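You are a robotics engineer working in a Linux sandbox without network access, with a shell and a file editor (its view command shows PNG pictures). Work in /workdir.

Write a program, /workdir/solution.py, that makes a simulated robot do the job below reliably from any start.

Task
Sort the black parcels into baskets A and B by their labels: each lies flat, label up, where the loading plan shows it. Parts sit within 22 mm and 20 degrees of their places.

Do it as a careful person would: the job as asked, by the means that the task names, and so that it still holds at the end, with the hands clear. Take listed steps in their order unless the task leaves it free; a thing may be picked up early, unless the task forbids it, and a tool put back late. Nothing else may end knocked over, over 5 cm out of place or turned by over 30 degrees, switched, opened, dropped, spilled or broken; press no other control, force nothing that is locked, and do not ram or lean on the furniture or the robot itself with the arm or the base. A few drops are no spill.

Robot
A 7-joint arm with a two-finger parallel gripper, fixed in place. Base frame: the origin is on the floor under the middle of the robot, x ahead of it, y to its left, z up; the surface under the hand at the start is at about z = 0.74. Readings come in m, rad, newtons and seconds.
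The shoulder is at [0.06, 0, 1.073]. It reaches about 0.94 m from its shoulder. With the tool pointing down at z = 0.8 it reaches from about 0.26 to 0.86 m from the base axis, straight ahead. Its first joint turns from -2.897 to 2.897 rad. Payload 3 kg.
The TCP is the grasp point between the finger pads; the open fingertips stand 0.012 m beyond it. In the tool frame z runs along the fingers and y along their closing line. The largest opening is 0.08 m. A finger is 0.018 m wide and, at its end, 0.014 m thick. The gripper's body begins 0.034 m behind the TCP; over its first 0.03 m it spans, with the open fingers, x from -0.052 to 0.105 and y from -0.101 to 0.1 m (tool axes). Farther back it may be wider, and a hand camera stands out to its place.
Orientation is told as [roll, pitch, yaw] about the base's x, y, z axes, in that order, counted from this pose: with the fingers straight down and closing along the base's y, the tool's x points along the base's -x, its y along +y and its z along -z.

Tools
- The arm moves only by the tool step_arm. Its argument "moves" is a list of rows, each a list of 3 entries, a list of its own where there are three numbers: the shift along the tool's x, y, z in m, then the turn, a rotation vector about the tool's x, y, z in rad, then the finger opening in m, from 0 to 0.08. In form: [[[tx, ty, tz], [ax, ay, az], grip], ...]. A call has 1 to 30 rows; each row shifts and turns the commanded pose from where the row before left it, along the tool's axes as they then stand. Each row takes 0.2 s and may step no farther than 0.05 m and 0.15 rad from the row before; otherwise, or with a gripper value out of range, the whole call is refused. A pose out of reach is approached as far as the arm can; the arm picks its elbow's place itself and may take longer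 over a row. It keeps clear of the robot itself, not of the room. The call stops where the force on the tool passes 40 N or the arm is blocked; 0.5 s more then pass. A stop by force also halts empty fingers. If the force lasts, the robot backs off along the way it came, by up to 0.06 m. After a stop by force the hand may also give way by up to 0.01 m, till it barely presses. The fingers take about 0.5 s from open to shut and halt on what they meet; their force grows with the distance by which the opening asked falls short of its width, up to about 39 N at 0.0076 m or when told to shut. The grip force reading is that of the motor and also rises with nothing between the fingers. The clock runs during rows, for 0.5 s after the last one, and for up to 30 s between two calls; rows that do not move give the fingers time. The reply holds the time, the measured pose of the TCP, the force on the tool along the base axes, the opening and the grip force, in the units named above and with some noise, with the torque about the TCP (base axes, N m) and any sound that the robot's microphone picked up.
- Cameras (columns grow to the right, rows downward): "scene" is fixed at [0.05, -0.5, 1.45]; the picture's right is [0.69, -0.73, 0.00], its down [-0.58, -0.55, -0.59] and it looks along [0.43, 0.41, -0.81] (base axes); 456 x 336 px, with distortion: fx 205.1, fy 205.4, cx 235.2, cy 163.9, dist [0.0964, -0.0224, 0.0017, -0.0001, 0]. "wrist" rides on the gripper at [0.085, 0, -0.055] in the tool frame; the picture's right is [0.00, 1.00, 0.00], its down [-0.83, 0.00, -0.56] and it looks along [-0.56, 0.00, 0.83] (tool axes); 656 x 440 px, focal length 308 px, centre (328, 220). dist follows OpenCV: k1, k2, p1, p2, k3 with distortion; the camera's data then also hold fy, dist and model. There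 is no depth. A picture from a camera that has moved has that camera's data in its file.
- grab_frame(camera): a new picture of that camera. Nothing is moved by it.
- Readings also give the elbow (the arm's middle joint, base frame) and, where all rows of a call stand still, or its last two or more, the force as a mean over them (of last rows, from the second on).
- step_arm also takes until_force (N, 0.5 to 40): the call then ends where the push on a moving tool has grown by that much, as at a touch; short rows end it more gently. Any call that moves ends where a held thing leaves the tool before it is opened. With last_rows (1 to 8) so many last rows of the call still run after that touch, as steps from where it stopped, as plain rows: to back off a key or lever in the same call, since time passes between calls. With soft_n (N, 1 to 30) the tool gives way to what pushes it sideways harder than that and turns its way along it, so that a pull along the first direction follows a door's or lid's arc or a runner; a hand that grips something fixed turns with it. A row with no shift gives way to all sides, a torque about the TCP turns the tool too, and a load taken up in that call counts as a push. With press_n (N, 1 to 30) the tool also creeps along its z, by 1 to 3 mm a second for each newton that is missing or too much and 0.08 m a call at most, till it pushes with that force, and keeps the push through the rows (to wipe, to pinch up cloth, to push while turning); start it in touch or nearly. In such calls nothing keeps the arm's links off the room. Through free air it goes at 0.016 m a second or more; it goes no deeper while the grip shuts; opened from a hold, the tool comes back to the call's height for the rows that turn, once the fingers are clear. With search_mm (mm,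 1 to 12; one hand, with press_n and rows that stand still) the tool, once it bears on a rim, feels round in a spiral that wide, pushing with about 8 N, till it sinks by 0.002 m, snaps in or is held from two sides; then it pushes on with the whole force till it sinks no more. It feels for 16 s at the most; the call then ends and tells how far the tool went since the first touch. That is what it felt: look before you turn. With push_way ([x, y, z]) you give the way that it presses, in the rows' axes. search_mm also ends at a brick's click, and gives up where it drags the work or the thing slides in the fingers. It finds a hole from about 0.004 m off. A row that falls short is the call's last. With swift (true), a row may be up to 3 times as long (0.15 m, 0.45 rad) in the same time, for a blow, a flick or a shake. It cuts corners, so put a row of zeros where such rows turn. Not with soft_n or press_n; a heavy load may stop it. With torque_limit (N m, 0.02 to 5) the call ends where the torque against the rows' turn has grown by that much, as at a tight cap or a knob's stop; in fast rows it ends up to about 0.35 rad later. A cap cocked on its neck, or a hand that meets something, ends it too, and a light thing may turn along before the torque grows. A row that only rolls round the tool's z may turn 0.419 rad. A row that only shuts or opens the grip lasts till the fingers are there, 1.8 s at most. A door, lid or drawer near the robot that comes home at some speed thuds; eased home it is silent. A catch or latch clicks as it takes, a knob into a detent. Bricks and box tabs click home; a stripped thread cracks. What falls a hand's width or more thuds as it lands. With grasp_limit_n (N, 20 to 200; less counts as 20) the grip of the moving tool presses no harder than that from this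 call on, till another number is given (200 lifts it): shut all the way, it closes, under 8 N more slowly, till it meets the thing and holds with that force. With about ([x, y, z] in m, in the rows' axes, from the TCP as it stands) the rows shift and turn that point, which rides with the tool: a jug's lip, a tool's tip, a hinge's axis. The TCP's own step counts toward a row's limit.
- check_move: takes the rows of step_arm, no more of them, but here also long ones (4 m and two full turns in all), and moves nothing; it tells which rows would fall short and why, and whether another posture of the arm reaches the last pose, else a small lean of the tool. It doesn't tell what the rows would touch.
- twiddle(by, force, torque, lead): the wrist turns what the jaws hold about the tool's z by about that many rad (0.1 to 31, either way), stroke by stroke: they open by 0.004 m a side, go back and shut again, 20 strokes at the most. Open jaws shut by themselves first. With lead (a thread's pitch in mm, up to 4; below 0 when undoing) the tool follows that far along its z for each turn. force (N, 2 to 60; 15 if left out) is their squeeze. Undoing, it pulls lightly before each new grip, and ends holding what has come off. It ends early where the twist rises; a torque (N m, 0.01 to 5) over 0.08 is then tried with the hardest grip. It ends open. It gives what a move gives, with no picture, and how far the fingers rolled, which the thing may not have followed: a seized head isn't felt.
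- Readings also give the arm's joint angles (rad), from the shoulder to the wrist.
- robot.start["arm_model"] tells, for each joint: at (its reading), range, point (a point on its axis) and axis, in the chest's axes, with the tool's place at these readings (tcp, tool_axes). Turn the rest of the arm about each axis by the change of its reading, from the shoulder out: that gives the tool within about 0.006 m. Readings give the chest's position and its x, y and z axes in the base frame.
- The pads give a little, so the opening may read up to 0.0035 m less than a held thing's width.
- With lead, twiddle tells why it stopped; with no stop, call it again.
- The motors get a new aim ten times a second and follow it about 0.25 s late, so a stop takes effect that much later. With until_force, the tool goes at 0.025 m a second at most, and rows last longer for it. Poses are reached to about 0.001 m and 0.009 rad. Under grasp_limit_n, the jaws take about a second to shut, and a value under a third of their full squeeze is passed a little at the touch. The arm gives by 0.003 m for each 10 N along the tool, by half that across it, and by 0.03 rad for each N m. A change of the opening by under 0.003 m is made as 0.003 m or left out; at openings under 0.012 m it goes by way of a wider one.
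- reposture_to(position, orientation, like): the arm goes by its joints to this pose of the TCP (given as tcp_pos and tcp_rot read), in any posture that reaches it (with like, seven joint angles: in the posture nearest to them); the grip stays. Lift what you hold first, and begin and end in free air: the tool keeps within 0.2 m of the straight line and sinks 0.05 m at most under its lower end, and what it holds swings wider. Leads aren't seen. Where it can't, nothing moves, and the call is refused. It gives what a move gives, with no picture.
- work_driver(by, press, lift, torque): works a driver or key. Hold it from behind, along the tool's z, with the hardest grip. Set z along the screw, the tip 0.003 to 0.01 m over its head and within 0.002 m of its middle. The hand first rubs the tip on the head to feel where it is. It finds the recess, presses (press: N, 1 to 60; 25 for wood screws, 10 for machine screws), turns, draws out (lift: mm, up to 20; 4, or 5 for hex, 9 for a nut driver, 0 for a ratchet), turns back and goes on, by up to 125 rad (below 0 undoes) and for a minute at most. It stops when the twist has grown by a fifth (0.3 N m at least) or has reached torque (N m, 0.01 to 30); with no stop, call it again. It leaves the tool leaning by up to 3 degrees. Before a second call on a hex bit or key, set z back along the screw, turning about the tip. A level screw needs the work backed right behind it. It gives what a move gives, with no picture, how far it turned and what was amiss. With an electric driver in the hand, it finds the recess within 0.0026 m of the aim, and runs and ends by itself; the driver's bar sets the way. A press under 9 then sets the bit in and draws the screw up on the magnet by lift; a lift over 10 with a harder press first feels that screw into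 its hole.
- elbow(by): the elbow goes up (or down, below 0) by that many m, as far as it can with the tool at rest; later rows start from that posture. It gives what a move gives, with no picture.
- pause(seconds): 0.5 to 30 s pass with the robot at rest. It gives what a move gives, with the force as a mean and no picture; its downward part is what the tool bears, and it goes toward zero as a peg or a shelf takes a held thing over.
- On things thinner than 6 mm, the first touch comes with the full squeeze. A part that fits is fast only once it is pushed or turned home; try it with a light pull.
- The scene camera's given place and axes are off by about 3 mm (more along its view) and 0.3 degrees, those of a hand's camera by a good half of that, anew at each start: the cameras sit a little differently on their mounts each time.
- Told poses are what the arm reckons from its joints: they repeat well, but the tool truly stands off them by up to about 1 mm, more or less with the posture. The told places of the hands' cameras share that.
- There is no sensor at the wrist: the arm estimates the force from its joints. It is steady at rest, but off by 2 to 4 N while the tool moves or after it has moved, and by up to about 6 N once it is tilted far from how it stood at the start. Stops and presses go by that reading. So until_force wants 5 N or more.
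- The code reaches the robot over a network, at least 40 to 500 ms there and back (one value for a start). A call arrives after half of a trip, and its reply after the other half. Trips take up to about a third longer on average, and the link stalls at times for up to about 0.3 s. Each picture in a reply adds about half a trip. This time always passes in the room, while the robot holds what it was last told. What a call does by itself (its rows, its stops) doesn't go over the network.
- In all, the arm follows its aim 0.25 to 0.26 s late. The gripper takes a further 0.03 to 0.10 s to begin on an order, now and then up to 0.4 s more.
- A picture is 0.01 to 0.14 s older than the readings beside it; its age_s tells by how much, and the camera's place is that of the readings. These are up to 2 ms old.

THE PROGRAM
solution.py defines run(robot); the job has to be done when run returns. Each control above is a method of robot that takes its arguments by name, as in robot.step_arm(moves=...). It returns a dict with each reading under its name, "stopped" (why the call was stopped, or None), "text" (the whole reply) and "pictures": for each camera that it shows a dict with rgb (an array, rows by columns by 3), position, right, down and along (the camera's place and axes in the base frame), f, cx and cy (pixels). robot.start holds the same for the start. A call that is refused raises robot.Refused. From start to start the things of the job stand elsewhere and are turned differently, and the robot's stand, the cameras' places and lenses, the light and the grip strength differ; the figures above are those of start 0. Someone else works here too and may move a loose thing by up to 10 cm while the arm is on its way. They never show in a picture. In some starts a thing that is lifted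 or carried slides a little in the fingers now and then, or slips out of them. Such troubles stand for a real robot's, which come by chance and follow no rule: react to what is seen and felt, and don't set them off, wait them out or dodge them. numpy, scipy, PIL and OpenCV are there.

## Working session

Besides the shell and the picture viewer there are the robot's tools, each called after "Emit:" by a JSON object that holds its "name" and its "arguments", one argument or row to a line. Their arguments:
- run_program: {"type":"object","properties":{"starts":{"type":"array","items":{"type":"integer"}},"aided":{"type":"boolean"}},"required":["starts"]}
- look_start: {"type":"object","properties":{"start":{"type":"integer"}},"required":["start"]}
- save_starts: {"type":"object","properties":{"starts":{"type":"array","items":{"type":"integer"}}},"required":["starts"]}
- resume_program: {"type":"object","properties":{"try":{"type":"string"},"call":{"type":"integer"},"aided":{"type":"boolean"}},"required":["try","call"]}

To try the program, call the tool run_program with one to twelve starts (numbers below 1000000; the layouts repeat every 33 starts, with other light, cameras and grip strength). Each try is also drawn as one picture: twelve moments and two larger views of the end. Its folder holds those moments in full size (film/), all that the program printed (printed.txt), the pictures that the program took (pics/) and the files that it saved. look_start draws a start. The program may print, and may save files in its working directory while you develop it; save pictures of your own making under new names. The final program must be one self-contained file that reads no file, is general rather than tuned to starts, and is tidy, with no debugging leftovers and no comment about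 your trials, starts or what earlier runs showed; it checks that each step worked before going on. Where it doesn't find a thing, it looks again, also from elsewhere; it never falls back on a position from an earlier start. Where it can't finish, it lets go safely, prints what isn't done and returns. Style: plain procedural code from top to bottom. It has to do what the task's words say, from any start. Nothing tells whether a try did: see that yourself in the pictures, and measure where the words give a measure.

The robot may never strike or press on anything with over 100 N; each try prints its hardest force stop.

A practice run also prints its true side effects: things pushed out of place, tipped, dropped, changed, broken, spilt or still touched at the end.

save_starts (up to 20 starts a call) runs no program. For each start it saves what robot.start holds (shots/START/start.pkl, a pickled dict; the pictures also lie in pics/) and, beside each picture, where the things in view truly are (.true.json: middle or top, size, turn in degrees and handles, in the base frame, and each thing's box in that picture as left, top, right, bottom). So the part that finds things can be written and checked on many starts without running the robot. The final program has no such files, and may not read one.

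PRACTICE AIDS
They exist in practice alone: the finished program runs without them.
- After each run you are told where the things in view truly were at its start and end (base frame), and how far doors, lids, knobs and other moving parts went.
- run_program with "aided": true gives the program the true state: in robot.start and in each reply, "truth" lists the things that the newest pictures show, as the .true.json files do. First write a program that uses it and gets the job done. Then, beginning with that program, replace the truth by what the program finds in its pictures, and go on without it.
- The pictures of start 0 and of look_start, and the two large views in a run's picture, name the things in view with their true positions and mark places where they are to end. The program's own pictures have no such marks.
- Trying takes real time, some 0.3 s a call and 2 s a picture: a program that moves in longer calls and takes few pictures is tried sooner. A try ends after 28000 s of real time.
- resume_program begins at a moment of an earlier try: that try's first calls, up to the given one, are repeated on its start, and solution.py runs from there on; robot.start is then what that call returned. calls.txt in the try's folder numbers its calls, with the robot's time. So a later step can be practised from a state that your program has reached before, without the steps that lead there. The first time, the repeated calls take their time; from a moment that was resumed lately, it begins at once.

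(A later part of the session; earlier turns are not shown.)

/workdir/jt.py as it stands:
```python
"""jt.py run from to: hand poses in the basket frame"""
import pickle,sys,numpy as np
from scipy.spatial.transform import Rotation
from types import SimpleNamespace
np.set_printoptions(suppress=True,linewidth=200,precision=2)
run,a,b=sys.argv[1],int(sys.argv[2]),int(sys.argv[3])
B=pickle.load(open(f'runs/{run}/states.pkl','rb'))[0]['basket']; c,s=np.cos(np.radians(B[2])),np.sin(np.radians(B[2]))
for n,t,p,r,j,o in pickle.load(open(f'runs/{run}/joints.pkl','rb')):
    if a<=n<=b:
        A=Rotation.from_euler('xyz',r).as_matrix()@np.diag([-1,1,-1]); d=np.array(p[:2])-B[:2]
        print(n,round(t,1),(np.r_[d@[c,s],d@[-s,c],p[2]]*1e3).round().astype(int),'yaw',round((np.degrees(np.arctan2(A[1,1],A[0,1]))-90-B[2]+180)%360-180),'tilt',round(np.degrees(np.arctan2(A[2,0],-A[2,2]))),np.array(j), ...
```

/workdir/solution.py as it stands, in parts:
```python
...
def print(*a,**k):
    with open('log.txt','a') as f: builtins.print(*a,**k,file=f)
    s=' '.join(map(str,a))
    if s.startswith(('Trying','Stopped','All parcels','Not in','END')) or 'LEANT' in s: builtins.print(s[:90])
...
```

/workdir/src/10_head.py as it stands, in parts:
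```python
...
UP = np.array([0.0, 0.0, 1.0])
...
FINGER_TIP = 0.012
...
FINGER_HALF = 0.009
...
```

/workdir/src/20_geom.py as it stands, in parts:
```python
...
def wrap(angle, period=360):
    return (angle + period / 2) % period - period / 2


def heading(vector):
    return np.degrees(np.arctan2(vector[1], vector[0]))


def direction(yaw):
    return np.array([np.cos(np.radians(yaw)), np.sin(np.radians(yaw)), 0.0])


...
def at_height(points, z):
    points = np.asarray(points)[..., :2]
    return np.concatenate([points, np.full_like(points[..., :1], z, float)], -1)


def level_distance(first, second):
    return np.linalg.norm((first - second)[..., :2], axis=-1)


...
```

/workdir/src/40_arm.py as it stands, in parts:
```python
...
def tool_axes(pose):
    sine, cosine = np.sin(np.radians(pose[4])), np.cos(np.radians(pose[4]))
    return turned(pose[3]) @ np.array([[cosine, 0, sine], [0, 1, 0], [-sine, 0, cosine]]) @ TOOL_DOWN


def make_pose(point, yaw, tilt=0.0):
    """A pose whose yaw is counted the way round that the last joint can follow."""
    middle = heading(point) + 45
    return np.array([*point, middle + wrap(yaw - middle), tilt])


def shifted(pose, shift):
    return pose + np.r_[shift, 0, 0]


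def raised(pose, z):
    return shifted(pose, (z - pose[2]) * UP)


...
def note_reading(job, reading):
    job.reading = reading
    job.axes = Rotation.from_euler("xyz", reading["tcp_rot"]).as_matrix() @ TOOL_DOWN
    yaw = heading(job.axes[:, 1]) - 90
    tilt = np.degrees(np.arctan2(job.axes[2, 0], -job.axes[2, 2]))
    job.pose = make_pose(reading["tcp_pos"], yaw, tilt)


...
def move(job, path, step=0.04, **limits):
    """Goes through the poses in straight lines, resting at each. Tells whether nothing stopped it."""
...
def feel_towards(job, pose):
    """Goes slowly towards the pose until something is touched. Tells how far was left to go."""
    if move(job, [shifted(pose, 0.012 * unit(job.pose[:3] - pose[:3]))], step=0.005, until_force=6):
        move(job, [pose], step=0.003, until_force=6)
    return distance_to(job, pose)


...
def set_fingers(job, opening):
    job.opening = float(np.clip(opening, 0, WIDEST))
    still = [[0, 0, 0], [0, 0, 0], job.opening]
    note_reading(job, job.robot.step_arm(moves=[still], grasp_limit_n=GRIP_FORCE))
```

Emit:
{"name": "run_program", "arguments": {
  "starts": [99,100,101,102,103,104,105,106,107,108,109,110]
}}

```text
start 99: the program ran to its end; ended at 1566 s after 899 calls; force stops 0; side effects: none; picture: runs/025_start99/film.png
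truly, at the start (base frame, m): 
truly, at the end (base frame, m): route parcel middle [0.597, 0.089, 0.755], turned -90.0 degrees; route parcel middle [0.597, -0.004, 0.759], turned -89.0 degrees; route parcel middle [0.526, 0.088, 0.756], turned -90.0 degrees; route parcel middle [0.543, -0.004, 0.757], turned -90.0 degrees; route parcel middle [0.456, 0.091, 0.754], turned -90.0 degrees; route parcel middle [0.474, -0.007, 0.758], turned -90.0 degrees; route parcel middle [0.401, 0.09, 0.76], turned -90.0 degrees; route parcel middle [0.595, -0.154, 0.758], turned -90.0 degrees; route parcel middle [0.597, -0.249, 0.757], turned -89.0 degrees; route parcel middle [0.542, -0.156, 0.754], turned -90.0 degrees; route parcel middle [0.544, -0.251, 0.756], turned -89.0 degrees; route parcel middle [0.473, -0.156, 0.759], turned -90.0 degrees; route parcel middle [0.474, -0.251, 0.755], turned -90.0 degrees; double basket middle [0.5, -0.08, 0.785], turned -90.0 degrees; loading plan middle [0.825, 0.007, 0.873], turned -84.0 degrees
truly, parts that move: brown mailer right inner wall turns from 90 (shut) to 0 (open) degrees: 0 at the start, 0 to 0 on the way, 0 at the end; brown mailer right back ear turns from 90 (shut) to 0 (open) degrees: 0 at the start, 0 to 0 on the way, 0 at the end
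Trying again: a parcel is not where it was.
Trying again: a move ended early (stopped in row 5: the held thing left the tool; the comm
Trying again: a move ended early (stopped in row 9: the held thing left the tool; the comm
Trying again: a move ended early (stopped in row 5: the held thing left the tool; the comm
Trying again: a move ended early (stopped in row 4: the held thing left the tool; the comm
Trying again: the parcel is no longer held as it was.
END # 899 n 13 worst [12.7  1.1]
All parcels are in their places.

start 100: the program ran to its end; ended at 1200 s after 786 calls; force stops 0; side effects: none; picture: runs/025_start100/film.png
truly, at the start (base frame, m): 
truly, at the end (base frame, m): route parcel middle [0.289, 0.557, 0.755], turned -44.0 degrees; route parcel middle [0.358, 0.491, 0.759], turned -44.0 degrees; route parcel middle [0.239, 0.506, 0.756], turned -45.0 degrees; route parcel middle [0.309, 0.441, 0.757], turned -45.0 degrees; route parcel middle [0.192, 0.456, 0.754], turned -45.0 degrees; route parcel middle [0.259, 0.391, 0.758], turned -44.0 degrees; route parcel middle [0.152, 0.417, 0.76], turned -44.0 degrees; route parcel middle [0.463, 0.382, 0.758], turned -44.0 degrees; route parcel middle [0.529, 0.318, 0.757], turned -43.0 degrees; route parcel middle [0.413, 0.335, 0.754], turned -45.0 degrees; route parcel middle [0.493, 0.281, 0.756], turned -43.0 degrees; route parcel middle [0.365, 0.281, 0.759], turned -44.0 degrees; route parcel middle [0.445, 0.23, 0.755], turned -45.0 degrees; double basket middle [0.34, 0.369, 0.785], turned -45.0 degrees; loading plan middle [0.623, 0.56, 0.873], turned -39.0 degrees
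truly, parts that move: brown mailer right inner wall turns from 90 (shut) to 0 (open) degrees: 0 at the start, 0 to 0 on the way, 0 at the end
END # 786 n 13 worst [15.2  1.8]
All parcels are in their places.

start 101: the program ran to its end; ended at 1043 s after 707 calls; force stops 0; side effects: none; picture: runs/025_start101/film.png
truly, at the start (base frame, m): route parcel middle [0.524, -0.506, 0.752], turned 45.0 degrees; route parcel middle [0.478, 0.254, 0.756], turned -93.0 degrees; route parcel middle [0.481, -0.376, 0.753], turned 8.0 degrees; route parcel middle [0.687, 0.415, 0.754], turned -33.0 degrees; route parcel middle [0.421, -0.525, 0.751], turned -151.0 degrees; route parcel middle [0.731, 0.234, 0.755], turned 27.0 degrees; route parcel middle [0.811, -0.451, 0.757], turned 140.0 degrees; route parcel middle [0.413, 0.388, 0.755], turned 172.0 degrees; route parcel middle [0.364, 0.29, 0.754], turned -26.0 degrees; route parcel middle [0.638, -0.389, 0.75], turned -125.0 degrees; route parcel middle [0.52, 0.381, 0.753], turned 24.0 degrees; route parcel middle [0.575, 0.292, 0.755], turned 86.0 degrees; route parcel middle [0.378, -0.446, 0.752], turned 7.0 degrees; double basket middle [0.5, -0.08, 0.785], turned -90.0 degrees; loading plan middle [0.799, -0.09, 0.873], turned -95.0 degrees
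truly, at the end (base frame, m): route parcel middle [0.597, 0.092, 0.755], turned -90.0 degrees; route parcel middle [0.597, -0.003, 0.759], turned -89.0 degrees; route parcel middle [0.542, 0.091, 0.756], turned -90.0 degrees; route parcel middle [0.526, -0.003, 0.757], turned -90.0 degrees; route parcel middle [0.474, 0.09, 0.754], turned -90.0 degrees; route parcel middle [0.456, -0.002, 0.758], turned -89.0 degrees; route parcel middle [0.404, 0.092, 0.76], turned -90.0 degrees; route parcel middle [0.596, -0.156, 0.758], turned -90.0 degrees; route parcel middle [0.598, -0.247, 0.757], turned -89.0 degrees; route parcel middle [0.526, -0.155, 0.754], turned -90.0 degrees; route parcel middle [0.527, -0.25, 0.756], turned -90.0 degrees; route parcel middle [0.458, -0.153, 0.759], turned -89.0 degrees; route parcel middle [0.459, -0.25, 0.755], turned -90.0 degrees; double basket middle [0.501, -0.08, 0.785], turned -90.0 degrees; loading plan middle [0.799, -0.09, 0.873], turned -95.0 degrees
truly, parts that move: brown mailer right inner wall turns from 90 (shut) to 0 (open) degrees: 0 at the start, 0 to 0 on the way, 0 at the end; brown mailer right lid wing turns from 90 (shut) to 0 (open) degrees: 0 at the start, 0 to 0 on the way, 0 at the end
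END # 707 n 13 worst [11.6  1.8]
All parcels are in their places.

start 102: the program ran to its end; ended at 1209 s after 756 calls; force stops 0; side effects: none; picture: runs/025_start102/film.png
truly, at the start (base frame, m): route parcel middle [0.748, 0.073, 0.752], turned 97.0 degrees; route parcel middle [0.14, 0.541, 0.756], turned -39.0 degrees; route parcel middle [0.604, 0.105, 0.753], turned 17.0 degrees; route parcel middle [0.063, 0.752, 0.754], turned 65.0 degrees; route parcel middle [0.633, -0.06, 0.751], turned -107.0 degrees; route parcel middle [0.248, 0.728, 0.755], turned 1.0 degrees; route parcel middle [0.769, 0.301, 0.757], turned 38.0 degrees; route parcel middle [-0.007, 0.558, 0.755], turned 3.0 degrees; route parcel middle [0.05, 0.464, 0.754], turned -5.0 degrees; route parcel middle [0.689, 0.21, 0.75], turned 52.0 degrees; route parcel middle [0.087, 0.654, 0.753], turned 80.0 degrees; route parcel middle [0.197, 0.626, 0.755], turned -73.0 degrees; route parcel middle [0.535, 0.033, 0.752], turned 122.0 degrees; double basket middle [0.375, 0.332, 0.785], turned -45.0 degrees; loading plan middle [0.631, 0.585, 0.873], turned -46.0 degrees
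truly, at the end (base frame, m): route parcel middle [0.324, 0.52, 0.755], turned -45.0 degrees; route parcel middle [0.39, 0.453, 0.759], turned -45.0 degrees; route parcel middle [0.275, 0.473, 0.756], turned -45.0 degrees; route parcel middle [0.34, 0.405, 0.757], turned -45.0 degrees; route parcel middle [0.224, 0.423, 0.754], turned -45.0 degrees; route parcel middle [0.291, 0.354, 0.758], turned -44.0 degrees; route parcel middle [0.187, 0.383, 0.76], turned -44.0 degrees; route parcel middle [0.495, 0.348, 0.758], turned -45.0 degrees; route parcel middle [0.565, 0.28, 0.757], turned -45.0 degrees; route parcel middle [0.447, 0.298, 0.754], turned -44.0 degrees; route parcel middle [0.513, 0.232, 0.756], turned -45.0 degrees; route parcel middle [0.399, 0.249, 0.759], turned -45.0 degrees; route parcel middle [0.464, 0.184, 0.755], turned -45.0 degrees; double basket middle [0.375, 0.332, 0.785], turned -45.0 degrees; loading plan middle [0.631, 0.585, 0.873], turned -46.0 degrees
truly, parts that move: brown mailer right inner wall turns from 90 (shut) to 0 (open) degrees: 0 at the start, 0 to 0 on the way, 0 at the end
END # 756 n 13 worst [11.2  1.1]
All parcels are in their places.

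start 103: the program ran to its end; ended at 1193 s after 796 calls; force stops 0; side effects: none; picture: runs/025_start103/film.png
truly, at the start (base frame, m): 
truly, at the end (base frame, m): route parcel middle [0.251, 0.592, 0.755], turned -45.0 degrees; route parcel middle [0.319, 0.525, 0.759], turned -45.0 degrees; route parcel middle [0.201, 0.543, 0.756], turned -44.0 degrees; route parcel middle [0.269, 0.475, 0.757], turned -45.0 degrees; route parcel middle [0.153, 0.492, 0.754], turned -45.0 degrees; route parcel middle [0.218, 0.425, 0.758], turned -44.0 degrees; route parcel middle [0.115, 0.455, 0.76], turned -45.0 degrees; route parcel middle [0.423, 0.419, 0.758], turned -45.0 degrees; route parcel middle [0.492, 0.354, 0.757], turned -44.0 degrees; route parcel middle [0.375, 0.369, 0.754], turned -45.0 degrees; route parcel middle [0.456, 0.315, 0.756], turned -44.0 degrees; route parcel middle [0.328, 0.318, 0.759], turned -44.0 degrees; route parcel middle [0.406, 0.265, 0.755], turned -45.0 degrees; double basket middle [0.304, 0.403, 0.785], turned -45.0 degrees; loading plan middle [0.504, 0.715, 0.873], turned -45.0 degrees
truly, parts that move: brown mailer right inner wall turns from 90 (shut) to 0 (open) degrees: 0 at the start, 0 to 0 on the way, 0 at the end
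END # 796 n 13 worst [13.   1.3]
All parcels are in their places.

start 104: the program ran to its end; ended at 1063 s after 744 calls; force stops 0; side effects: none; picture: runs/025_start104/film.png
truly, at the start (base frame, m): 
truly, at the end (base frame, m): route parcel middle [0.361, 0.482, 0.755], turned -45.0 degrees; route parcel middle [0.425, 0.419, 0.759], turned -44.0 degrees; route parcel middle [0.321, 0.446, 0.756], turned -45.0 degrees; route parcel middle [0.377, 0.368, 0.757], turned -45.0 degrees; route parcel middle [0.274, 0.396, 0.754], turned -45.0 degrees; route parcel middle [0.329, 0.316, 0.758], turned -44.0 degrees; route parcel middle [0.222, 0.346, 0.76], turned -45.0 degrees; route parcel middle [0.532, 0.31, 0.758], turned -44.0 degrees; route parcel middle [0.599, 0.247, 0.757], turned -44.0 degrees; route parcel middle [0.494, 0.273, 0.754], turned -45.0 degrees; route parcel middle [0.55, 0.195, 0.756], turned -45.0 degrees; route parcel middle [0.445, 0.224, 0.759], turned -45.0 degrees; route parcel middle [0.503, 0.146, 0.755], turned -45.0 degrees; double basket middle [0.41, 0.297, 0.785], turned -45.0 degrees; loading plan middle [0.684, 0.495, 0.873], turned -50.0 degrees
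truly, parts that move: brown mailer right inner wall turns from 90 (shut) to 0 (open) degrees: 0 at the start, 0 to 0 on the way, 0 at the end
END # 744 n 13 worst [12.9  0.9]
All parcels are in their places.

start 105: the program ran to its end; ended at 1347 s after 844 calls; force stops 0; side effects: none; picture: runs/025_start105/film.png
truly, at the start (base frame, m): route parcel middle [0.768, 0.3, 0.752], turned 151.0 degrees; route parcel middle [0.021, 0.631, 0.756], turned -12.0 degrees; route parcel middle [0.525, 0.21, 0.753], turned 40.0 degrees; route parcel middle [0.052, 0.815, 0.754], turned 7.0 degrees; route parcel middle [0.621, 0.092, 0.751], turned -176.0 degrees; route parcel middle [0.226, 0.771, 0.755], turned -64.0 degrees; route parcel middle [0.595, 0.326, 0.757], turned 34.0 degrees; route parcel middle [-0.183, 0.67, 0.755], turned 102.0 degrees; route parcel middle [-0.071, 0.605, 0.754], turned -38.0 degrees; route parcel middle [0.635, 0.237, 0.75], turned 132.0 degrees; route parcel middle [-0.083, 0.749, 0.753], turned 12.0 degrees; route parcel middle [0.106, 0.725, 0.755], turned -66.0 degrees; route parcel middle [0.462, 0.123, 0.752], turned 44.0 degrees; double basket middle [0.269, 0.438, 0.785], turned -45.0 degrees; loading plan middle [0.546, 0.633, 0.873], turned -36.0 degrees
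truly, at the end (base frame, m): route parcel middle [0.218, 0.628, 0.755], turned -45.0 degrees; route parcel middle [0.283, 0.56, 0.759], turned -45.0 degrees; route parcel middle [0.168, 0.577, 0.756], turned -45.0 degrees; route parcel middle [0.235, 0.512, 0.757], turned -45.0 degrees; route parcel middle [0.118, 0.53, 0.754], turned -45.0 degrees; route parcel middle [0.183, 0.462, 0.758], turned -44.0 degrees; route parcel middle [0.082, 0.491, 0.76], turned -44.0 degrees; route parcel middle [0.392, 0.452, 0.758], turned -45.0 degrees; route parcel middle [0.457, 0.389, 0.757], turned -44.0 degrees; route parcel middle [0.351, 0.418, 0.754], turned -45.0 degrees; route parcel middle [0.409, 0.337, 0.756], turned -45.0 degrees; route parcel middle [0.305, 0.366, 0.759], turned -45.0 degrees; route parcel middle [0.359, 0.289, 0.755], turned -45.0 degrees; double basket middle [0.269, 0.439, 0.785], turned -45.0 degrees; loading plan middle [0.546, 0.633, 0.873], turned -36.0 degrees
truly, parts that move: brown mailer right inner wall turns from 90 (shut) to 0 (open) degrees: 0 at the start, 0 to 0 on the way, 0 at the end
Trying again: a move ended early (stopped in row 5: the held thing left the tool; the comm
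Trying again: a move ended early (stopped in row 5: the held thing left the tool; the comm
END # 844 n 13 worst [11.8  0.8]
All parcels are in their places.

start 106: the program ran to its end; ended at 1501 s after 1014 calls; force stops 1, the hardest at 40 N; side effects: none; picture: runs/025_start106/film.png
truly, at the start (base frame, m): 
truly, at the end (base frame, m): route parcel middle [0.323, 0.591, 0.755], turned -45.0 degrees; route parcel middle [0.389, 0.524, 0.759], turned -44.0 degrees; route parcel middle [0.273, 0.544, 0.756], turned -45.0 degrees; route parcel middle [0.34, 0.476, 0.757], turned -45.0 degrees; route parcel middle [0.224, 0.492, 0.754], turned -45.0 degrees; route parcel middle [0.289, 0.426, 0.758], turned -44.0 degrees; route parcel middle [0.185, 0.454, 0.76], turned -45.0 degrees; route parcel middle [0.496, 0.416, 0.758], turned -45.0 degrees; route parcel middle [0.563, 0.35, 0.757], turned -44.0 degrees; route parcel middle [0.456, 0.38, 0.754], turned -45.0 degrees; route parcel middle [0.524, 0.313, 0.756], turned -44.0 degrees; route parcel middle [0.407, 0.331, 0.759], turned -45.0 degrees; route parcel middle [0.476, 0.264, 0.755], turned -45.0 degrees; double basket middle [0.375, 0.403, 0.785], turned -45.0 degrees; loading plan middle [0.592, 0.622, 0.873], turned -45.0 degrees
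truly, parts that move: brown mailer right inner wall turns from 90 (shut) to 0 (open) degrees: 0 at the start, 0 to 0 on the way, 0 at the end
Trying again: a move ended early (stopped in row 4: the held thing left the tool; the comm
Trying again: a move ended early (stopped in row 4: the held thing left the tool; the comm
Trying again: a move ended early (stopped in row 5: the held thing left the tool; the comm
Trying again: a move ended early (stopped in row 7: the force on the tool passed its limit
END # 1014 n 13 worst [11.7  1.6]
All parcels are in their places.

start 107: the program ran to its end; ended at 1171 s after 814 calls; force stops 0; side effects: none; picture: runs/025_start107/film.png
truly, at the start (base frame, m): route parcel middle [0.833, 0.139, 0.752], turned 51.0 degrees; route parcel middle [0.141, 0.57, 0.756], turned -14.0 degrees; route parcel middle [0.623, 0.17, 0.753], turned 32.0 degrees; route parcel middle [0.123, 0.769, 0.754], turned 16.0 degrees; route parcel middle [0.624, 0.032, 0.751], turned -33.0 degrees; route parcel middle [0.321, 0.758, 0.755], turned -132.0 degrees; route parcel middle [0.776, 0.28, 0.757], turned 38.0 degrees; route parcel middle [-0.037, 0.612, 0.755], turned 124.0 degrees; route parcel middle [0.053, 0.522, 0.754], turned -94.0 degrees; route parcel middle [0.735, 0.072, 0.75], turned 107.0 degrees; route parcel middle [0.052, 0.662, 0.753], turned 37.0 degrees; route parcel middle [0.261, 0.655, 0.755], turned 134.0 degrees; route parcel middle [0.531, 0.077, 0.752], turned 43.0 degrees; double basket middle [0.41, 0.368, 0.785], turned -45.0 degrees
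truly, at the end (base frame, m): route parcel middle [0.36, 0.557, 0.755], turned -45.0 degrees; route parcel middle [0.426, 0.489, 0.759], turned -44.0 degrees; route parcel middle [0.323, 0.517, 0.756], turned -45.0 degrees; route parcel middle [0.385, 0.456, 0.757], turned -45.0 degrees; route parcel middle [0.274, 0.47, 0.754], turned -45.0 degrees; route parcel middle [0.34, 0.403, 0.758], turned -45.0 degrees; route parcel middle [0.222, 0.421, 0.76], turned -45.0 degrees; route parcel middle [0.535, 0.382, 0.758], turned -45.0 degrees; route parcel middle [0.603, 0.314, 0.757], turned -44.0 degrees; route parcel middle [0.496, 0.346, 0.754], turned -45.0 degrees; route parcel middle [0.563, 0.278, 0.756], turned -44.0 degrees; route parcel middle [0.45, 0.295, 0.759], turned -45.0 degrees; route parcel middle [0.513, 0.231, 0.755], turned -45.0 degrees; loading plan middle [0.585, 0.594, 0.873], turned -47.0 degrees; double basket middle [0.411, 0.368, 0.785], turned -45.0 degrees
truly, parts that move: brown mailer right inner wall turns from 90 (shut) to 0 (open) degrees: 0 at the start, 0 to 0 on the way, 0 at the end
Trying again: a move ended early (stopped in row 5: the held thing left the tool; the comm
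Trying again: a move ended early (stopped in row 4: the held thing left the tool; the comm
END # 814 n 13 worst [13.2  1. ]
All parcels are in their places.

start 108: the program ran to its end; ended at 1107 s after 744 calls; force stops 0; side effects: none; picture: runs/025_start108/film.png
truly, at the start (base frame, m): route parcel middle [0.587, -0.423, 0.752], turned -108.0 degrees; route parcel middle [0.43, 0.348, 0.756], turned 51.0 degrees; route parcel middle [0.562, -0.326, 0.753], turned -14.0 degrees; route parcel middle [0.603, 0.493, 0.754], turned -10.0 degrees; route parcel middle [0.337, -0.421, 0.751], turned -104.0 degrees; route parcel middle [0.764, 0.303, 0.755], turned -48.0 degrees; route parcel middle [0.666, -0.296, 0.757], turned -101.0 degrees; route parcel middle [0.334, 0.515, 0.755], turned -19.0 degrees; route parcel middle [0.326, 0.318, 0.754], turned 132.0 degrees; route parcel middle [0.488, -0.457, 0.75], turned 127.0 degrees; route parcel middle [0.459, 0.472, 0.753], turned -15.0 degrees; route parcel middle [0.627, 0.319, 0.755], turned -150.0 degrees; route parcel middle [0.304, -0.283, 0.752], turned 105.0 degrees; double basket middle [0.45, 0.02, 0.785], turned -90.0 degrees; loading plan middle [0.782, 0.012, 0.873], turned -86.0 degrees
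truly, at the end (base frame, m): route parcel middle [0.547, 0.19, 0.755], turned -90.0 degrees; route parcel middle [0.547, 0.097, 0.759], turned -89.0 degrees; route parcel middle [0.479, 0.19, 0.756], turned -90.0 degrees; route parcel middle [0.494, 0.096, 0.757], turned -90.0 degrees; route parcel middle [0.408, 0.19, 0.754], turned -90.0 degrees; route parcel middle [0.424, 0.096, 0.758], turned -90.0 degrees; route parcel middle [0.354, 0.19, 0.76], turned -90.0 degrees; route parcel middle [0.546, -0.056, 0.758], turned -90.0 degrees; route parcel middle [0.548, -0.151, 0.757], turned -89.0 degrees; route parcel middle [0.493, -0.057, 0.754], turned -90.0 degrees; route parcel middle [0.478, -0.143, 0.756], turned -90.0 degrees; route parcel middle [0.424, -0.057, 0.759], turned -90.0 degrees; route parcel middle [0.408, -0.149, 0.755], turned -90.0 degrees; double basket middle [0.45, 0.02, 0.785], turned -90.0 degrees; loading plan middle [0.782, 0.012, 0.873], turned -86.0 degrees
truly, parts that move: brown mailer right inner wall turns from 90 (shut) to 0 (open) degrees: 0 at the start, 0 to 0 on the way, 0 at the end
Trying again: a parcel is not where it was.
END # 744 n 13 worst [11.5  1.3]
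All parcels are in their places.

start 109: the program ran to its end; ended at 1427 s after 822 calls; force stops 0; side effects: none; picture: runs/025_start109/film.png
truly, at the start (base frame, m): route parcel middle [0.736, 0.201, 0.752], turned 78.0 degrees; route parcel middle [0.101, 0.628, 0.756], turned -24.0 degrees; route parcel middle [0.632, 0.23, 0.753], turned 23.0 degrees; route parcel middle [0.202, 0.827, 0.754], turned -128.0 degrees; route parcel middle [0.588, 0.063, 0.751], turned -120.0 degrees; route parcel middle [0.316, 0.786, 0.755], turned 59.0 degrees; route parcel middle [0.757, 0.365, 0.757], turned 139.0 degrees; route parcel middle [0.02, 0.835, 0.755], turned 21.0 degrees; route parcel middle [0.022, 0.565, 0.754], turned -3.0 degrees; route parcel middle [0.678, 0.121, 0.75], turned 118.0 degrees; route parcel middle [0.025, 0.72, 0.753], turned 69.0 degrees; route parcel middle [0.172, 0.722, 0.755], turned -71.0 degrees; route parcel middle [0.528, 0.117, 0.752], turned -153.0 degrees; double basket middle [0.339, 0.438, 0.785], turned -45.0 degrees
truly, at the end (base frame, m): route parcel middle [0.286, 0.627, 0.755], turned -45.0 degrees; route parcel middle [0.355, 0.56, 0.759], turned -44.0 degrees; route parcel middle [0.25, 0.587, 0.756], turned -45.0 degrees; route parcel middle [0.307, 0.51, 0.757], turned -45.0 degrees; route parcel middle [0.203, 0.54, 0.754], turned -45.0 degrees; route parcel middle [0.257, 0.462, 0.758], turned -44.0 degrees; route parcel middle [0.151, 0.492, 0.76], turned -45.0 degrees; route parcel middle [0.461, 0.453, 0.758], turned -45.0 degrees; route parcel middle [0.527, 0.389, 0.757], turned -44.0 degrees; route parcel middle [0.423, 0.417, 0.754], turned -45.0 degrees; route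 parcel middle [0.48, 0.338, 0.756], turned -45.0 degrees; route parcel middle [0.377, 0.365, 0.759], turned -45.0 degrees; route parcel middle [0.431, 0.29, 0.755], turned -45.0 degrees; double basket middle [0.34, 0.439, 0.785], turned -45.0 degrees; loading plan middle [0.598, 0.607, 0.873], turned -42.0 degrees
truly, parts that move: brown mailer right inner wall turns from 90 (shut) to 0 (open) degrees: 0 at the start, 0 to 0 on the way, 0 at the end
Trying again: a parcel is not where it was.
END # 822 n 13 worst [11.6  0.9]
All parcels are in their places.

start 110: the program ran to its end; ended at 1560 s after 830 calls; force stops 1, the hardest at 40 N; side effects: none; picture: runs/025_start110/film.png
truly, at the start (base frame, m): 
truly, at the end (base frame, m): route parcel middle [0.546, 0.042, 0.755], turned -90.0 degrees; route parcel middle [0.546, -0.053, 0.759], turned -89.0 degrees; route parcel middle [0.492, 0.041, 0.756], turned -90.0 degrees; route parcel middle [0.476, -0.054, 0.757], turned -90.0 degrees; route parcel middle [0.423, 0.04, 0.754], turned -89.0 degrees; route parcel middle [0.407, -0.056, 0.758], turned -89.0 degrees; route parcel middle [0.351, 0.039, 0.76], turned -89.0 degrees; route parcel middle [0.545, -0.205, 0.758], turned -89.0 degrees; route parcel middle [0.548, -0.302, 0.757], turned -89.0 degrees; route parcel middle [0.49, -0.204, 0.754], turned -90.0 degrees; route parcel middle [0.491, -0.299, 0.756], turned -89.0 degrees; route parcel middle [0.422, -0.207, 0.759], turned -90.0 degrees; route parcel middle [0.425, -0.3, 0.755], turned -90.0 degrees; double basket middle [0.45, -0.13, 0.785], turned -90.0 degrees; loading plan middle [0.782, -0.167, 0.873], turned -85.0 degrees
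truly, parts that move: brown mailer right inner wall turns from 90 (shut) to 0 (open) degrees: 0 at the start, 0 to 0 on the way, 0 at the end; brown mailer right lid wing turns from 90 (shut) to 0 (open) degrees: 0 at the start, 0 to 0 on the way, 0 at the end
Trying again: a move ended early (stopped in row 7: the force on the tool passed its limit
END # 830 n 13 worst [10.7  1.3]
All parcels are in their places.
```

```bash
cd /workdir; for r in 106 110; do grep -B5 -A8 "passed its limit at" runs/025_start$r/log.txt | cut -c1-240; echo; done; cut -c1-200 v/rand_n.txt; grep -c tight runs/025*/log.txt
```

```text
hover rim [ 1.2 -2.2 -0.3] 0.54
== #836 t=1212 cpu=99 n=13 push A6 [-78. -25. 758.] yaw -1 up [0. 0. 1.] size [78. 35. 29.] | [(-78, 15, 759, 0, 0), (-78, -10, 759, 0, 0)]
== #849 t=1231 cpu=105 n=13 drag A4 [-281.   42.  754.] yaw -103 up [0. 0. 1.] size [85. 40. 27.] | [(-285, 43, 781, 165, 17), (-372, 66, 781, 165, 17)]
== #873 t=1271 cpu=113 n=13 drag A4 [-280.   42.  753.] yaw -103 up [0. 0. 1.] size [85. 40. 27.] | [(-284, 43, 781, 165, 17), (-371, 66, 781, 165, 17)]
== #896 t=1308 cpu=121 n=13 drag A4 [-280.   42.  753.] yaw -103 up [0. 0. 1.] size [85. 40. 27.] | [(-284, 42, 781, -180, 17), (-370, 66, 781, -180, 17)]
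   #904 stopped: stopped in row 7: the force on the tool passed its limit at 40 N (the readings are from after the stop); the commanded pose is now the measured one [0.1974, 0.645, 0.7793] [-0.2, -1.7, 1.3]
Trying again: a move ended early (stopped in row 7: the force on the tool passed its limit at 40 N (the readings are from after the stop); the commanded pose is now the measured one).
== #917 t=1342 cpu=129 n=13 drag A4 [-283.   49.  753.] yaw -104 up [0. 0. 1.] size [85. 40. 27.] | [(-287, 48, 781, 15, -17), (-364, 93, 781, 15, -17)]
== #931 t=1367 cpu=135 n=13 drag A4 [-286.   55.  753.] yaw -109 up [0. 0. 1.] size [85. 40. 27.] | [(-289, 54, 781, 15, -17), (-367, 99, 781, 15, -17)]
== #945 t=1392 cpu=140 n=13 drag A4 [-300.   66.  753.] yaw -114 up [0. 0. 1.] size [85. 40. 27.] | [(-300, 66, 779, 0, 0), (-360, 101, 779, 0, 0)]
== #959 t=1414 cpu=143 n=13 stow A4 [-360.  102.  753.] yaw -114 up [0. 0. 1.] size [85. 40. 27.] | [(-360, 102, 756, -114, 0), (-75, 27, 759, 0, 0)]
in hand: no label
hover rim [ 1.  -1.2 -0.5] 0.64
== #985 t=1459 cpu=148 n=13 check
== #1009 t=1494 cpu=159 n=13 check

   drift 3.0
in hand: no label
hover rim [ 0.4 -0.9 -0.2] 0.85
== #472 t=877 cpu=58 n=13 push B4 [169.  26. 756.] yaw 0 up [ 0. -0.  1.] size [75. 38. 27.] | [(169, -15, 759, 0, 0), (169, 9, 759, 0, 0)]
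== #485 t=902 cpu=62 n=13 drag A2 [-298.  -30.  755.] yaw 45 up [0. 0. 1.] size [77. 45. 30.] | [(-301, -31, 785, 15, -17), (-344, -6, 785, 15, -17)]
   #493 stopped: stopped in row 7: the force on the tool passed its limit at 40 N (the readings are from after the stop); the commanded pose is now the measured one [0.425, 0.1844, 0.7859] [0.4, 1.0, -0.8]
Trying again: a move ended early (stopped in row 7: the force on the tool passed its limit at 40 N (the readings are from after the stop); the commanded pose is now the measured one).
unwind [ 2.56  0.78 -2.11  2.42  0.38  1.23  1.45] [ 0.23 -0.39  0.34  2.44 -0.16  1.17  1.92]
== #508 t=951 cpu=65 n=13 carry A2 [-309.  -24.  755.] yaw 42 up [0. 0. 1.] size [77. 45. 30.] | [(-317, -31, 759, -138, 35), (-357, -18, 759, 132, 35)]
== #531 t=990 cpu=67 n=13 stow A2 [-351.  -25.  755.] yaw -49 up [0. 0. 1.] size [77. 45. 30.] | [(-351, -25, 756, -49, 0), (-76, 27, 759, 0, 0)]
in hand: no label
hover rim [-0.3 -2.6 -0.6] 1.0
== #558 t=1044 cpu=69 n=13 push A2 [-78.  28. 758.] yaw 1 up [0. 0. 1.] size [77. 45. 30.] | [(-78, -27, 759, 0, 0), (-78, 27, 759, 0, 0), (-78, -1, 759, 0, 0), (-78, 27, 759, 0, 0)]
== #575 t=1078 cpu=71 n=13 stow A6 [-289.  275.  755.] yaw 133 up [0. 0. 1.] size [79. 37. 30.] | [(-289, 275, 756, 133, 0), (-75, -27, 759, 0, 0)]
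in hand: no label

1 start67 [] {'stow': 13, 'turn': 4, 'carry': 4, 'drag': 1} 32 
0 start33 [('A6', [-238.0, 287.0], 173, 0.8, [0.0, 0.0, 1.0])] {'stow': 12, 'turn': 4, 'carry': 7, 'drag': 1} 64 
2 start35 [] {'stow': 12, 'carry': 6, 'turn': 4, 'drag': 1, 'mishap': 1} 127 
3 start70 [] {'stow': 13, 'turn': 4, 'carry': 2, 'drag': 1} 93 
4 start38 [] {'stow': 13, 'turn': 4, 'carry': 4, 'drag': 2} 53 
5 start39 [] {'stow': 13, 'turn': 4, 'carry': 6, 'drag': 2} 76 
6 start40 [] {'stow': 13, 'turn': 4, 'carry': 6, 'drag': 1} 62 
7 start74 [] {'stow': 13, 'carry': 5, 'turn': 4, 'drag': 3} 62 
8 start75 [] {'stow': 13, 'carry': 6, 'turn': 4, 'drag': 2} 58 
10 start77 [] {'stow': 13, 'turn': 4, 'carry': 5, 'drag': 1} 58 
9 start43 [] {'stow': 13, 'carry': 7, 'turn': 4, 'drag': 4} 89 
11 start79 [] {'stow': 13, 'turn': 4, 'carry': 2} 39 
12 start80 [] {'stow': 13, 'turn': 4, 'carry': 6} 49 
13 start81 [] {'stow': 13, 'carry': 4, 'turn': 4} 44 
14 start82 [] {'stow': 13, 'turn': 4, 'carry': 8, 'drag': 1} 55 
15 start83 [] {'stow': 13, 'carry': 7, 'turn': 4} 55 
16 start18 [] {'stow': 13, 'turn': 4, 'carry': 4, 'drag': 2} 60 
17 start19 [] {'stow': 13, 'turn': 4, 'carry': 2, 'drag': 2} 55 
18 start33 [] {'stow': 13, 'carry': 3, 'turn': 4, 'drag': 3} 69 
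19 start67 [] {'stow': 13, 'turn': 4, 'carry': 3, 'drag': 1} 65 
20 start35 [] {'stow': 13, 'turn': 4, 'carry': 6} 59 
21 start70 [] {'stow': 13, 'carry': 7, 'turn': 4, 'drag': 2} 80 
22 start38 [] {'stow': 13, 'turn': 4, 'carry': 2, 'drag': 1} 59 
23 start39 [] {'stow': 13, 'turn': 4, 'carry': 5, 'drag': 1} 63 
24 start40 [] {'stow': 13, 'carry': 4, 'turn': 4, 'drag': 2} 76 
25 start74 [] {'carry': 9, 'stow': 13, 'turn': 4, 'drag': 1} 74 
26 start75 [] {'stow': 13, 'turn': 4, 'carry': 4} 55 
27 start43 [] {'stow': 13, 'turn': 4, 'carry': 6, 'drag': 2} 90 
28 start77 [] {'stow': 13, 'turn': 4, 'carry': 2, 'drag': 2} 68 
30 start80 [] {'stow': 13, 'carry': 5, 'turn': 4} 63 
29 start79 [] {'stow': 13, 'carry': 2, 'turn': 4, 'drag': 3} 66 
32 start82 [] {'stow': 13, 'carry': 5, 'turn': 4} 62 
31 start81 [] {'stow': 13, 'turn': 4, 'carry': 4, 'drag': 1} 64 
33 start83 [] {'stow': 13, 'turn': 4, 'carry': 5, 'drag': 1} 106 
34 start18 [] {'stow': 13, 'turn': 4, 'carry': 4, 'drag': 3} 137 
35 start19 [('B4', [-88.0, 331.0], 84, 0.83, [0.0, 0.0, -1.0])] {'stow': 12, 'carry': 4, 'turn': 2} 84 
36 start33 [] {'stow': 13, 'carry': 4, 'turn': 4, 'drag': 3} 82 
37 start67 [] {'stow': 13, 'turn': 4, 'carry': 6, 'drag': 2} 74 
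38 start35 [] {'stow': 13, 'carry': 7, 'turn': 4} 64 
39 start70 [] {'stow': 13, 'turn': 4, 'carry': 8, 'drag': 2} 68 
40 start38 [] {'stow': 13, 'carry': 5, 'turn': 4, 'drag': 1} 52 
41 start39 [] {'stow': 13, 'turn': 4, 'carry': 5} 53 
42 start40 [] {'stow': 13, 'turn': 4, 'carry': 5, 'drag': 1} 63 
43 start74 [] {'stow': 13, 'turn': 4, 'carry': 4, 'drag': 4} 64 
44 start75 [('B4', [-128.0, 364.0], 144, 0.83, [0.0, 0.0, -1.0])] {'stow': 12, 'carry': 3, 'turn': 2, 'drag': 1} 52 
46 start77 [] {'stow': 13, 'turn': 4, 'carry': 6, 'drag': 1} 42 
runs/025_start100/log.txt:1
runs/025_start101/log.txt:0
runs/025_start102/log.txt:0
runs/025_start103/log.txt:1
runs/025_start104/log.txt:2
runs/025_start105/log.txt:0
runs/025_start106/log.txt:0
runs/025_start107/log.txt:0
runs/025_start108/log.txt:1
runs/025_start109/log.txt:2
runs/025_start110/log.txt:0
runs/025_start99/log.txt:0
```

```bash
cd /workdir && python3 jt.py 025_start106 849 958 | awk '{print $1,$2,$3,$4,$5,$6,$7,$8,$9,$10,$NF}' | awk '$5+0<830 || $6+0<830' | grep -E " 7[0-9][0-9]\]| 8[01][0-9]\]"; sed -n 853,860p runs/025_start106/calls.txt | cut -c1-250
```

```text
856 1248.3 [-284 42 811] yaw 165 tilt 17 [ 0.0
857 1250.6 [-284 43 781] yaw 165 tilt 17 [ 0.0
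858 1255.4 [-371 66 780] yaw 165 tilt 17 [ 0.0
859 1257.0 [-371 65 811] yaw 165 tilt 17 [ 0.0
860 1258.2 [-371 65 811] yaw 165 tilt 17 [ 0.0799
879 1284.8 [-283 44 811] yaw 165 tilt 17 [ 0.0
880 1287.1 [-284 43 781] yaw 165 tilt 17 [ 0.0
881 1291.9 [-371 67 779] yaw 165 tilt 17 [ 0.0
882 1293.5 [-370 65 811] yaw 165 tilt 17 [ 0.0
883 1294.7 [-370 65 811] yaw 165 tilt 17 [ 0.0799
902 1322.8 [-283 43 810] yaw -180 tilt 17 [ 0.0
903 1325.1 [-283 43 781] yaw -180 tilt 17 [ 0.0
904 1326.9 [-296 46 779] yaw -180 tilt 17 [ 0.0
905 1327.7 [-296 46 779] yaw -180 tilt 17 [ 0.0
923 1354.0 [-287 47 811] yaw 15 tilt -17 [ 0.0
924 1356.3 [-287 48 782] yaw 15 tilt -17 [ 0.0
925 1361.2 [-365 92 779] yaw 15 tilt -17 [ 0.0
926 1362.9 [-365 93 811] yaw 15 tilt -17 [ 0.0
927 1364.0 [-365 93 811] yaw 15 tilt -17 [ 0.0799
937 1378.6 [-289 53 811] yaw 14 tilt -17 [ 0.0
938 1380.8 [-289 53 781] yaw 15 tilt -17 [ 0.0
939 1385.8 [-367 97 780] yaw 15 tilt -17 [ 0.0
940 1387.4 [-366 99 811] yaw 15 tilt -17 [ 0.0
941 1388.6 [-366 99 811] yaw 15 tilt -17 [ 0.0797
951 1402.3 [-299 65 808] yaw 0 tilt 0 [ 0.0
952 1404.5 [-299 67 780] yaw 0 tilt 0 [ 0.0
953 1408.5 [-360 101 780] yaw 0 tilt 0 [ 0.0
954 1410.1 [-360 100 805] yaw 0 tilt 0 [ 0.0
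955 1411.5 [-360 100 805] yaw 0 tilt 0 [ 0.0799
853 1245.1 s grab_frame
854 1246.8 s step_arm
855 1246.9 s check_move
856 1248.3 s step_arm
857 1250.6 s step_arm
858 1255.4 s step_arm
859 1257.0 s step_arm
860 1258.2 s step_arm
```

```bash
cd /workdir && cat src/10_head.py src/20_geom.py src/40_arm.py > solution.py && cat >> solution.py <<'E'
def run(robot):
    np.set_printoptions(suppress=True,precision=1,linewidth=200)
    job=Record(robot=robot,opening=0.0); note_reading(job,robot.start)
    home=np.array([.19,.66,0]); rng=np.random.default_rng(1)
    def where():
        T=robot.grab_frame(camera='wrist').get('truth') or []
        T=[t for t in T if 'parcel' in t['name'] and sorted(t['size'])==sorted((.086,.04,.028))]
        return np.array(T[0]['centre']) if T else None
    move(job,[raised(job.pose,.86)]); c=where(); home=c+[0,-.03,0]; print(c)
    set_fingers(job,0); out={}
    for rep,tilt,rel,method in product(range(2),(17,-17,32,0),(0,180,90),('cur','deep','press')):
        if tilt==0 and rel: continue
        way=heading(home-c) if level_distance(home,c)>.012 else rng.uniform(0,360)
        yaw=way-rel; 
        if abs(wrap(yaw-heading(c)-20))>95: yaw+=180; tl=-tilt
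        else: tl=tilt
        top=at_height(c,.768)
        tip=FINGER_TIP*tool_axes(make_pose(top,yaw,tl))[:,2]-FINGER_HALF*abs(direction(tl)[1])*UP
        pose=make_pose(top-tip,yaw,tl); shift=.035*direction(way)
        move(job,[raised(job.pose,.86),raised(pose,.86),raised(pose,pose[2]+.03)])
        feel_towards(job,raised(pose,pose[2]-.016)); zt=job.pose[2]
        if method=='press':
            ok=move(job,[shifted(job.pose,shift)],.004,press_n=7,push_way=(job.axes.T@-UP).tolist())
        else:
            start=raised(job.pose,np.clip(pose[2],job.pose[2]-.0025,job.pose[2])-(.0015 if method=='cur' else .0035))
            ok=move(job,[start,shifted(start,shift)],.005,until_force=25)
        f=job.reading['contact_force']; ze=job.pose[2]
        move(job,[raised(job.pose,.86)],.02); n=where()
        if n is None:
            move(job,[make_pose(at_height(c,.9),heading(c),10)]); n=where()
        if n is None: print('lost'); return
        out.setdefault((tilt,rel),[]).append(f"{method}{'*' if tl!=tilt else ''} {(n-c)@direction(way)*1e3:.0f}{'' if ok else ' STOP'} z{(zt-pose[2])*1e3:.1f}/{(ze-pose[2])*1e3:.1f} f{f[2]:.0f}")
        c=n
    for k,v in out.items(): print(k,' | '.join(v))
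E
```

```text
(no output)
```

Emit:
{"name": "resume_program", "arguments": {
  "try": "025_start106",
  "call": 955,
  "aided": true
}}

```text
start 106: the program ran to its end; ended at 1977 s after 312 calls; force stops 14, the hardest at 57 N; side effects: none; picture: runs/026_start106/film.png
truly, at the start (base frame, m): 
truly, at the end (base frame, m): route parcel middle [0.337, 0.658, 0.755], turned -57.0 degrees; route parcel middle [0.387, 0.585, 0.759], turned -57.0 degrees; route parcel middle [0.273, 0.626, 0.756], turned -56.0 degrees; route parcel middle [0.195, 0.716, 0.754], turned -149.0 degrees; route parcel middle [0.211, 0.579, 0.754], turned -55.0 degrees; route parcel middle [0.264, 0.502, 0.758], turned -55.0 degrees; route parcel middle [0.164, 0.544, 0.76], turned -55.0 degrees; route parcel middle [0.469, 0.454, 0.758], turned -57.0 degrees; route parcel middle [0.52, 0.375, 0.757], turned -56.0 degrees; route parcel middle [0.422, 0.425, 0.754], turned -57.0 degrees; route parcel middle [0.474, 0.346, 0.756], turned -56.0 degrees; route parcel middle [0.363, 0.387, 0.759], turned -56.0 degrees; route parcel middle [0.418, 0.307, 0.755], turned -56.0 degrees; double basket middle [0.346, 0.464, 0.785], turned -56.0 degrees; label feeder middle [-0.056, 0.863, 0.777], turned -45.0 degrees; route label middle [-0.084, 0.835, 0.815], turned -45.0 degrees
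truly, parts that move: brown mailer right inner wall turns from 90 (shut) to 0 (open) degrees: 0 at the start, 0 to 0 on the way, 0 at the end
[0.2 0.7 0.8]
(17, 0) cur* 25 z-0.6/-0.1 f4 | deep 35 z-0.3/-0.3 f4 | press* 34 z-0.3/-0.6 f8 | cur 30 z-0.6/-0.8 f4 | deep* 0 z19.9/17.8 f9 | press* 0 z19.8/17.9 f8
(17, 180) cur 34 z-0.2/-0.3 f3 | deep* 0 z20.1/17.8 f9 | press* 0 z10.4/10.2 f8 | cur 35 z-0.5/-0.2 f2 | deep 35 z-1.3/-1.6 f6 | press* 0 z10.8/-5.2 f0
(17, 90) cur 34 z-0.5/-0.4 f4 | deep* 36 z-0.4/-0.6 f9 | press 33 z-0.3/-0.3 f7 | cur 6 z10.9/10.7 f7 | deep 30 z53.5/53.5 f16 | press 33 z53.5/53.5 f6
(-17, 0) cur* 27 z0.2/0.3 f5 | deep 0 z19.9/18.0 f7 | press 0 z25.6/18.7 f6 | cur* 0 z51.8/51.8 f6 | deep* 33 z-1.0/-1.0 f4 | press* 0 z36.4/19.7 f1
(-17, 180) cur* 10 z10.5/9.8 f5 | deep 4 z53.8/53.6 f9 | press -2 z53.8/53.8 f8 | cur* 0 z36.3/36.4 f9 | deep 0 z10.7/10.6 f10 | press 0 z10.1/7.9 f6
(-17, 90) cur 0 z10.5/10.3 f8 | deep 0 z10.8/9.2 f10 | press 34 z-0.2/-0.4 f7 | cur 0 z10.6/10.1 f7 | deep* 0 z53.8/53.8 f10 | press 0 z10.3/9.5 f7
(32, 0) cur 0 z38.1/33.9 f1 | deep 0 z42.2/36.7 f1 | press 0 z41.1/40.0 f-0 | cur 33 z-0.3/-0.5 f4 | deep* 0 z36.7/29.9 f2 | press* 0 z16.8/16.3 f7
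(32, 180) cur* 0 z41.8/38.1 f1 | deep* 0 z42.6/40.1 f8 | press* 0 z46.0/44.5 f7 | cur 33 z-0.6/-0.4 f3 | deep* 0 z17.0/16.2 f10 | press* 0 z16.9/10.9 f3
(32, 90) cur* 0 z17.2/16.8 f10 | deep* 8 z52.0/50.2 f10 | press 22 z53.8/53.5 f8 | cur* 0 z17.1/16.9 f9 | deep 0 z37.0/31.3 f1 | press 0 z53.4/38.6 f5
(0, 0) cur 0 z69.3/64.7 f1 | deep 0 z53.8/53.8 f9 | press 33 z0.3/0.1 f8 | cur 13 z7.0/6.9 f7 | deep -4 z53.7/53.8 f11 | press 0 z7.2/6.7 f6
```

```bash
cd /workdir && cat src/10_head.py src/20_geom.py src/40_arm.py > solution.py && cat >> solution.py <<'E'
def run(robot):
    np.set_printoptions(suppress=True,precision=3,linewidth=200)
    job=Record(robot=robot,opening=0.0); note_reading(job,robot.start)
    home=np.array([.05,.655,0])
    def where():
        for k in range(2):
            T=robot.grab_frame(camera='wrist').get('truth') or []
            T=[t for t in T if 'parcel' in t['name'] and sorted(t['size'])==sorted((.086,.04,.028))]
            if T: return np.array(T[0]['centre']),T[0]['yaw']
            move(job,[make_pose(raised(job.pose,.92)[:3],heading(job.pose),10)])
    def drag(c,off,yaw,tl,shift,method):
        top=at_height(c+off,.768)
        tip=FINGER_TIP*tool_axes(make_pose(top,yaw,tl))[:,2]-FINGER_HALF*abs(direction(tl)[1])*UP
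        pose=make_pose(top-tip,yaw,tl)
        move(job,[raised(job.pose,.86),raised(pose,.86),raised(pose,pose[2]+.03)])
        feel_towards(job,raised(pose,pose[2]-.016)); zt=job.pose[2]
        if method=='press': ok=move(job,[shifted(job.pose,shift)],.004,press_n=7,push_way=(job.axes.T@-UP).tolist())
        else:
            start=raised(job.pose,np.clip(pose[2],job.pose[2]-.0025,job.pose[2])-(.0015 if method=='cur' else .0035))
            ok=move(job,[start,shifted(start,shift)],.005,until_force=25)
        move(job,[raised(job.pose,.86)],.02)
        return ('' if ok else ' STOP')+(' HIGH' if zt>pose[2]+.004 else '')
    move(job,[raised(job.pose,.86)]); c,py=where(); set_fingers(job,0)
    drag(c,np.zeros(3),job.pose[3],0,at_height(home-c,0),'cur'); c,py=where(); print(c,py); out={}
    for rep,tilt,off,method in product(range(2),(17,32),(4,0,-5,-10),('cur','deep','press')):
        if level_distance(c,home)>.045:
            drag(c,np.zeros(3),heading(c),0,at_height(home-c,0),'cur'); c,py=where()
            if level_distance(c,home)>.045: print('astray'); break
        way=py+90
        if direction(way)@(home-c)<0: way+=180
        yaw,tl=(way,tilt) if abs(wrap(way-heading(c)-20))<90 else (way+180,-tilt)
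        if rep: tl=-tl
        s=drag(c,off*1e-3*direction(way),yaw,tl,.035*direction(way),method); n,py=where()
        out.setdefault(('push' if rep else 'pull',tilt,off),[]).append(f"{method} {(n-c)@direction(way)*1e3:.0f}{s}"); c=n
    for k,v in out.items(): print(k,' | '.join(v))
E
```

```text
(no output)
```

Emit:
{"name": "resume_program", "arguments": {
  "try": "025_start106",
  "call": 955,
  "aided": true
}}

```text
start 106: the program ran to its end; ended at 1923 s after 274 calls; force stops 0; side effects: none; picture: runs/027_start106/film.png
truly, at the start (base frame, m): 
truly, at the end (base frame, m): route parcel middle [0.323, 0.591, 0.755], turned -45.0 degrees; route parcel middle [0.389, 0.524, 0.759], turned -44.0 degrees; route parcel middle [0.273, 0.544, 0.756], turned -45.0 degrees; route parcel middle [0.05, 0.68, 0.754], turned -159.0 degrees; route parcel middle [0.224, 0.492, 0.754], turned -45.0 degrees; route parcel middle [0.289, 0.426, 0.758], turned -44.0 degrees; route parcel middle [0.185, 0.454, 0.76], turned -45.0 degrees; route parcel middle [0.496, 0.416, 0.758], turned -45.0 degrees; route parcel middle [0.563, 0.35, 0.757], turned -44.0 degrees; route parcel middle [0.456, 0.38, 0.754], turned -45.0 degrees; route parcel middle [0.524, 0.313, 0.756], turned -44.0 degrees; route parcel middle [0.407, 0.331, 0.759], turned -45.0 degrees; route parcel middle [0.476, 0.264, 0.755], turned -45.0 degrees; route label middle [-0.084, 0.835, 0.815], turned -45.0 degrees; label feeder middle [-0.056, 0.863, 0.777], turned -45.0 degrees; brown mailer right inner wall middle [-0.187, 0.899, 0.741], turned to 0.0 degrees (shut 90.0, open 0.0)
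truly, parts that move: brown mailer right inner wall turns from 90 (shut) to 0 (open) degrees: 0 at the start, 0 to 0 on the way, 0 at the end
[0.052 0.653 0.754] -159.0
('pull', 17, 4) cur -0 | deep 15 | press 25 HIGH
('pull', 17, 0) cur -1 | deep 3 | press -1
('pull', 17, -5) cur -1 | deep 20 | press 12
('pull', 17, -10) cur 35 | deep 35 | press 35
('pull', 32, 4) cur -10 | deep -3 | press -4
('pull', 32, 0) cur -2 | deep -2 | press -3
('pull', 32, -5) cur 3 | deep -3 | press -2
('pull', 32, -10) cur 35 | deep 34 | press 34
('push', 17, 4) cur 35 | deep 35 | press 35
('push', 17, 0) cur 35 | deep 36 | press 35
('push', 17, -5) cur 35 | deep 35 | press 35
('push', 17, -10) cur 35 | deep 36 | press 34
('push', 32, 4) cur 35 | deep 35 | press 35
('push', 32, 0) cur 35 | deep 35 | press 34
('push', 32, -5) cur 40 | deep 0 HIGH | press 4 HIGH
('push', 32, -10) cur 0 HIGH | deep 0 HIGH | press -1 HIGH
```

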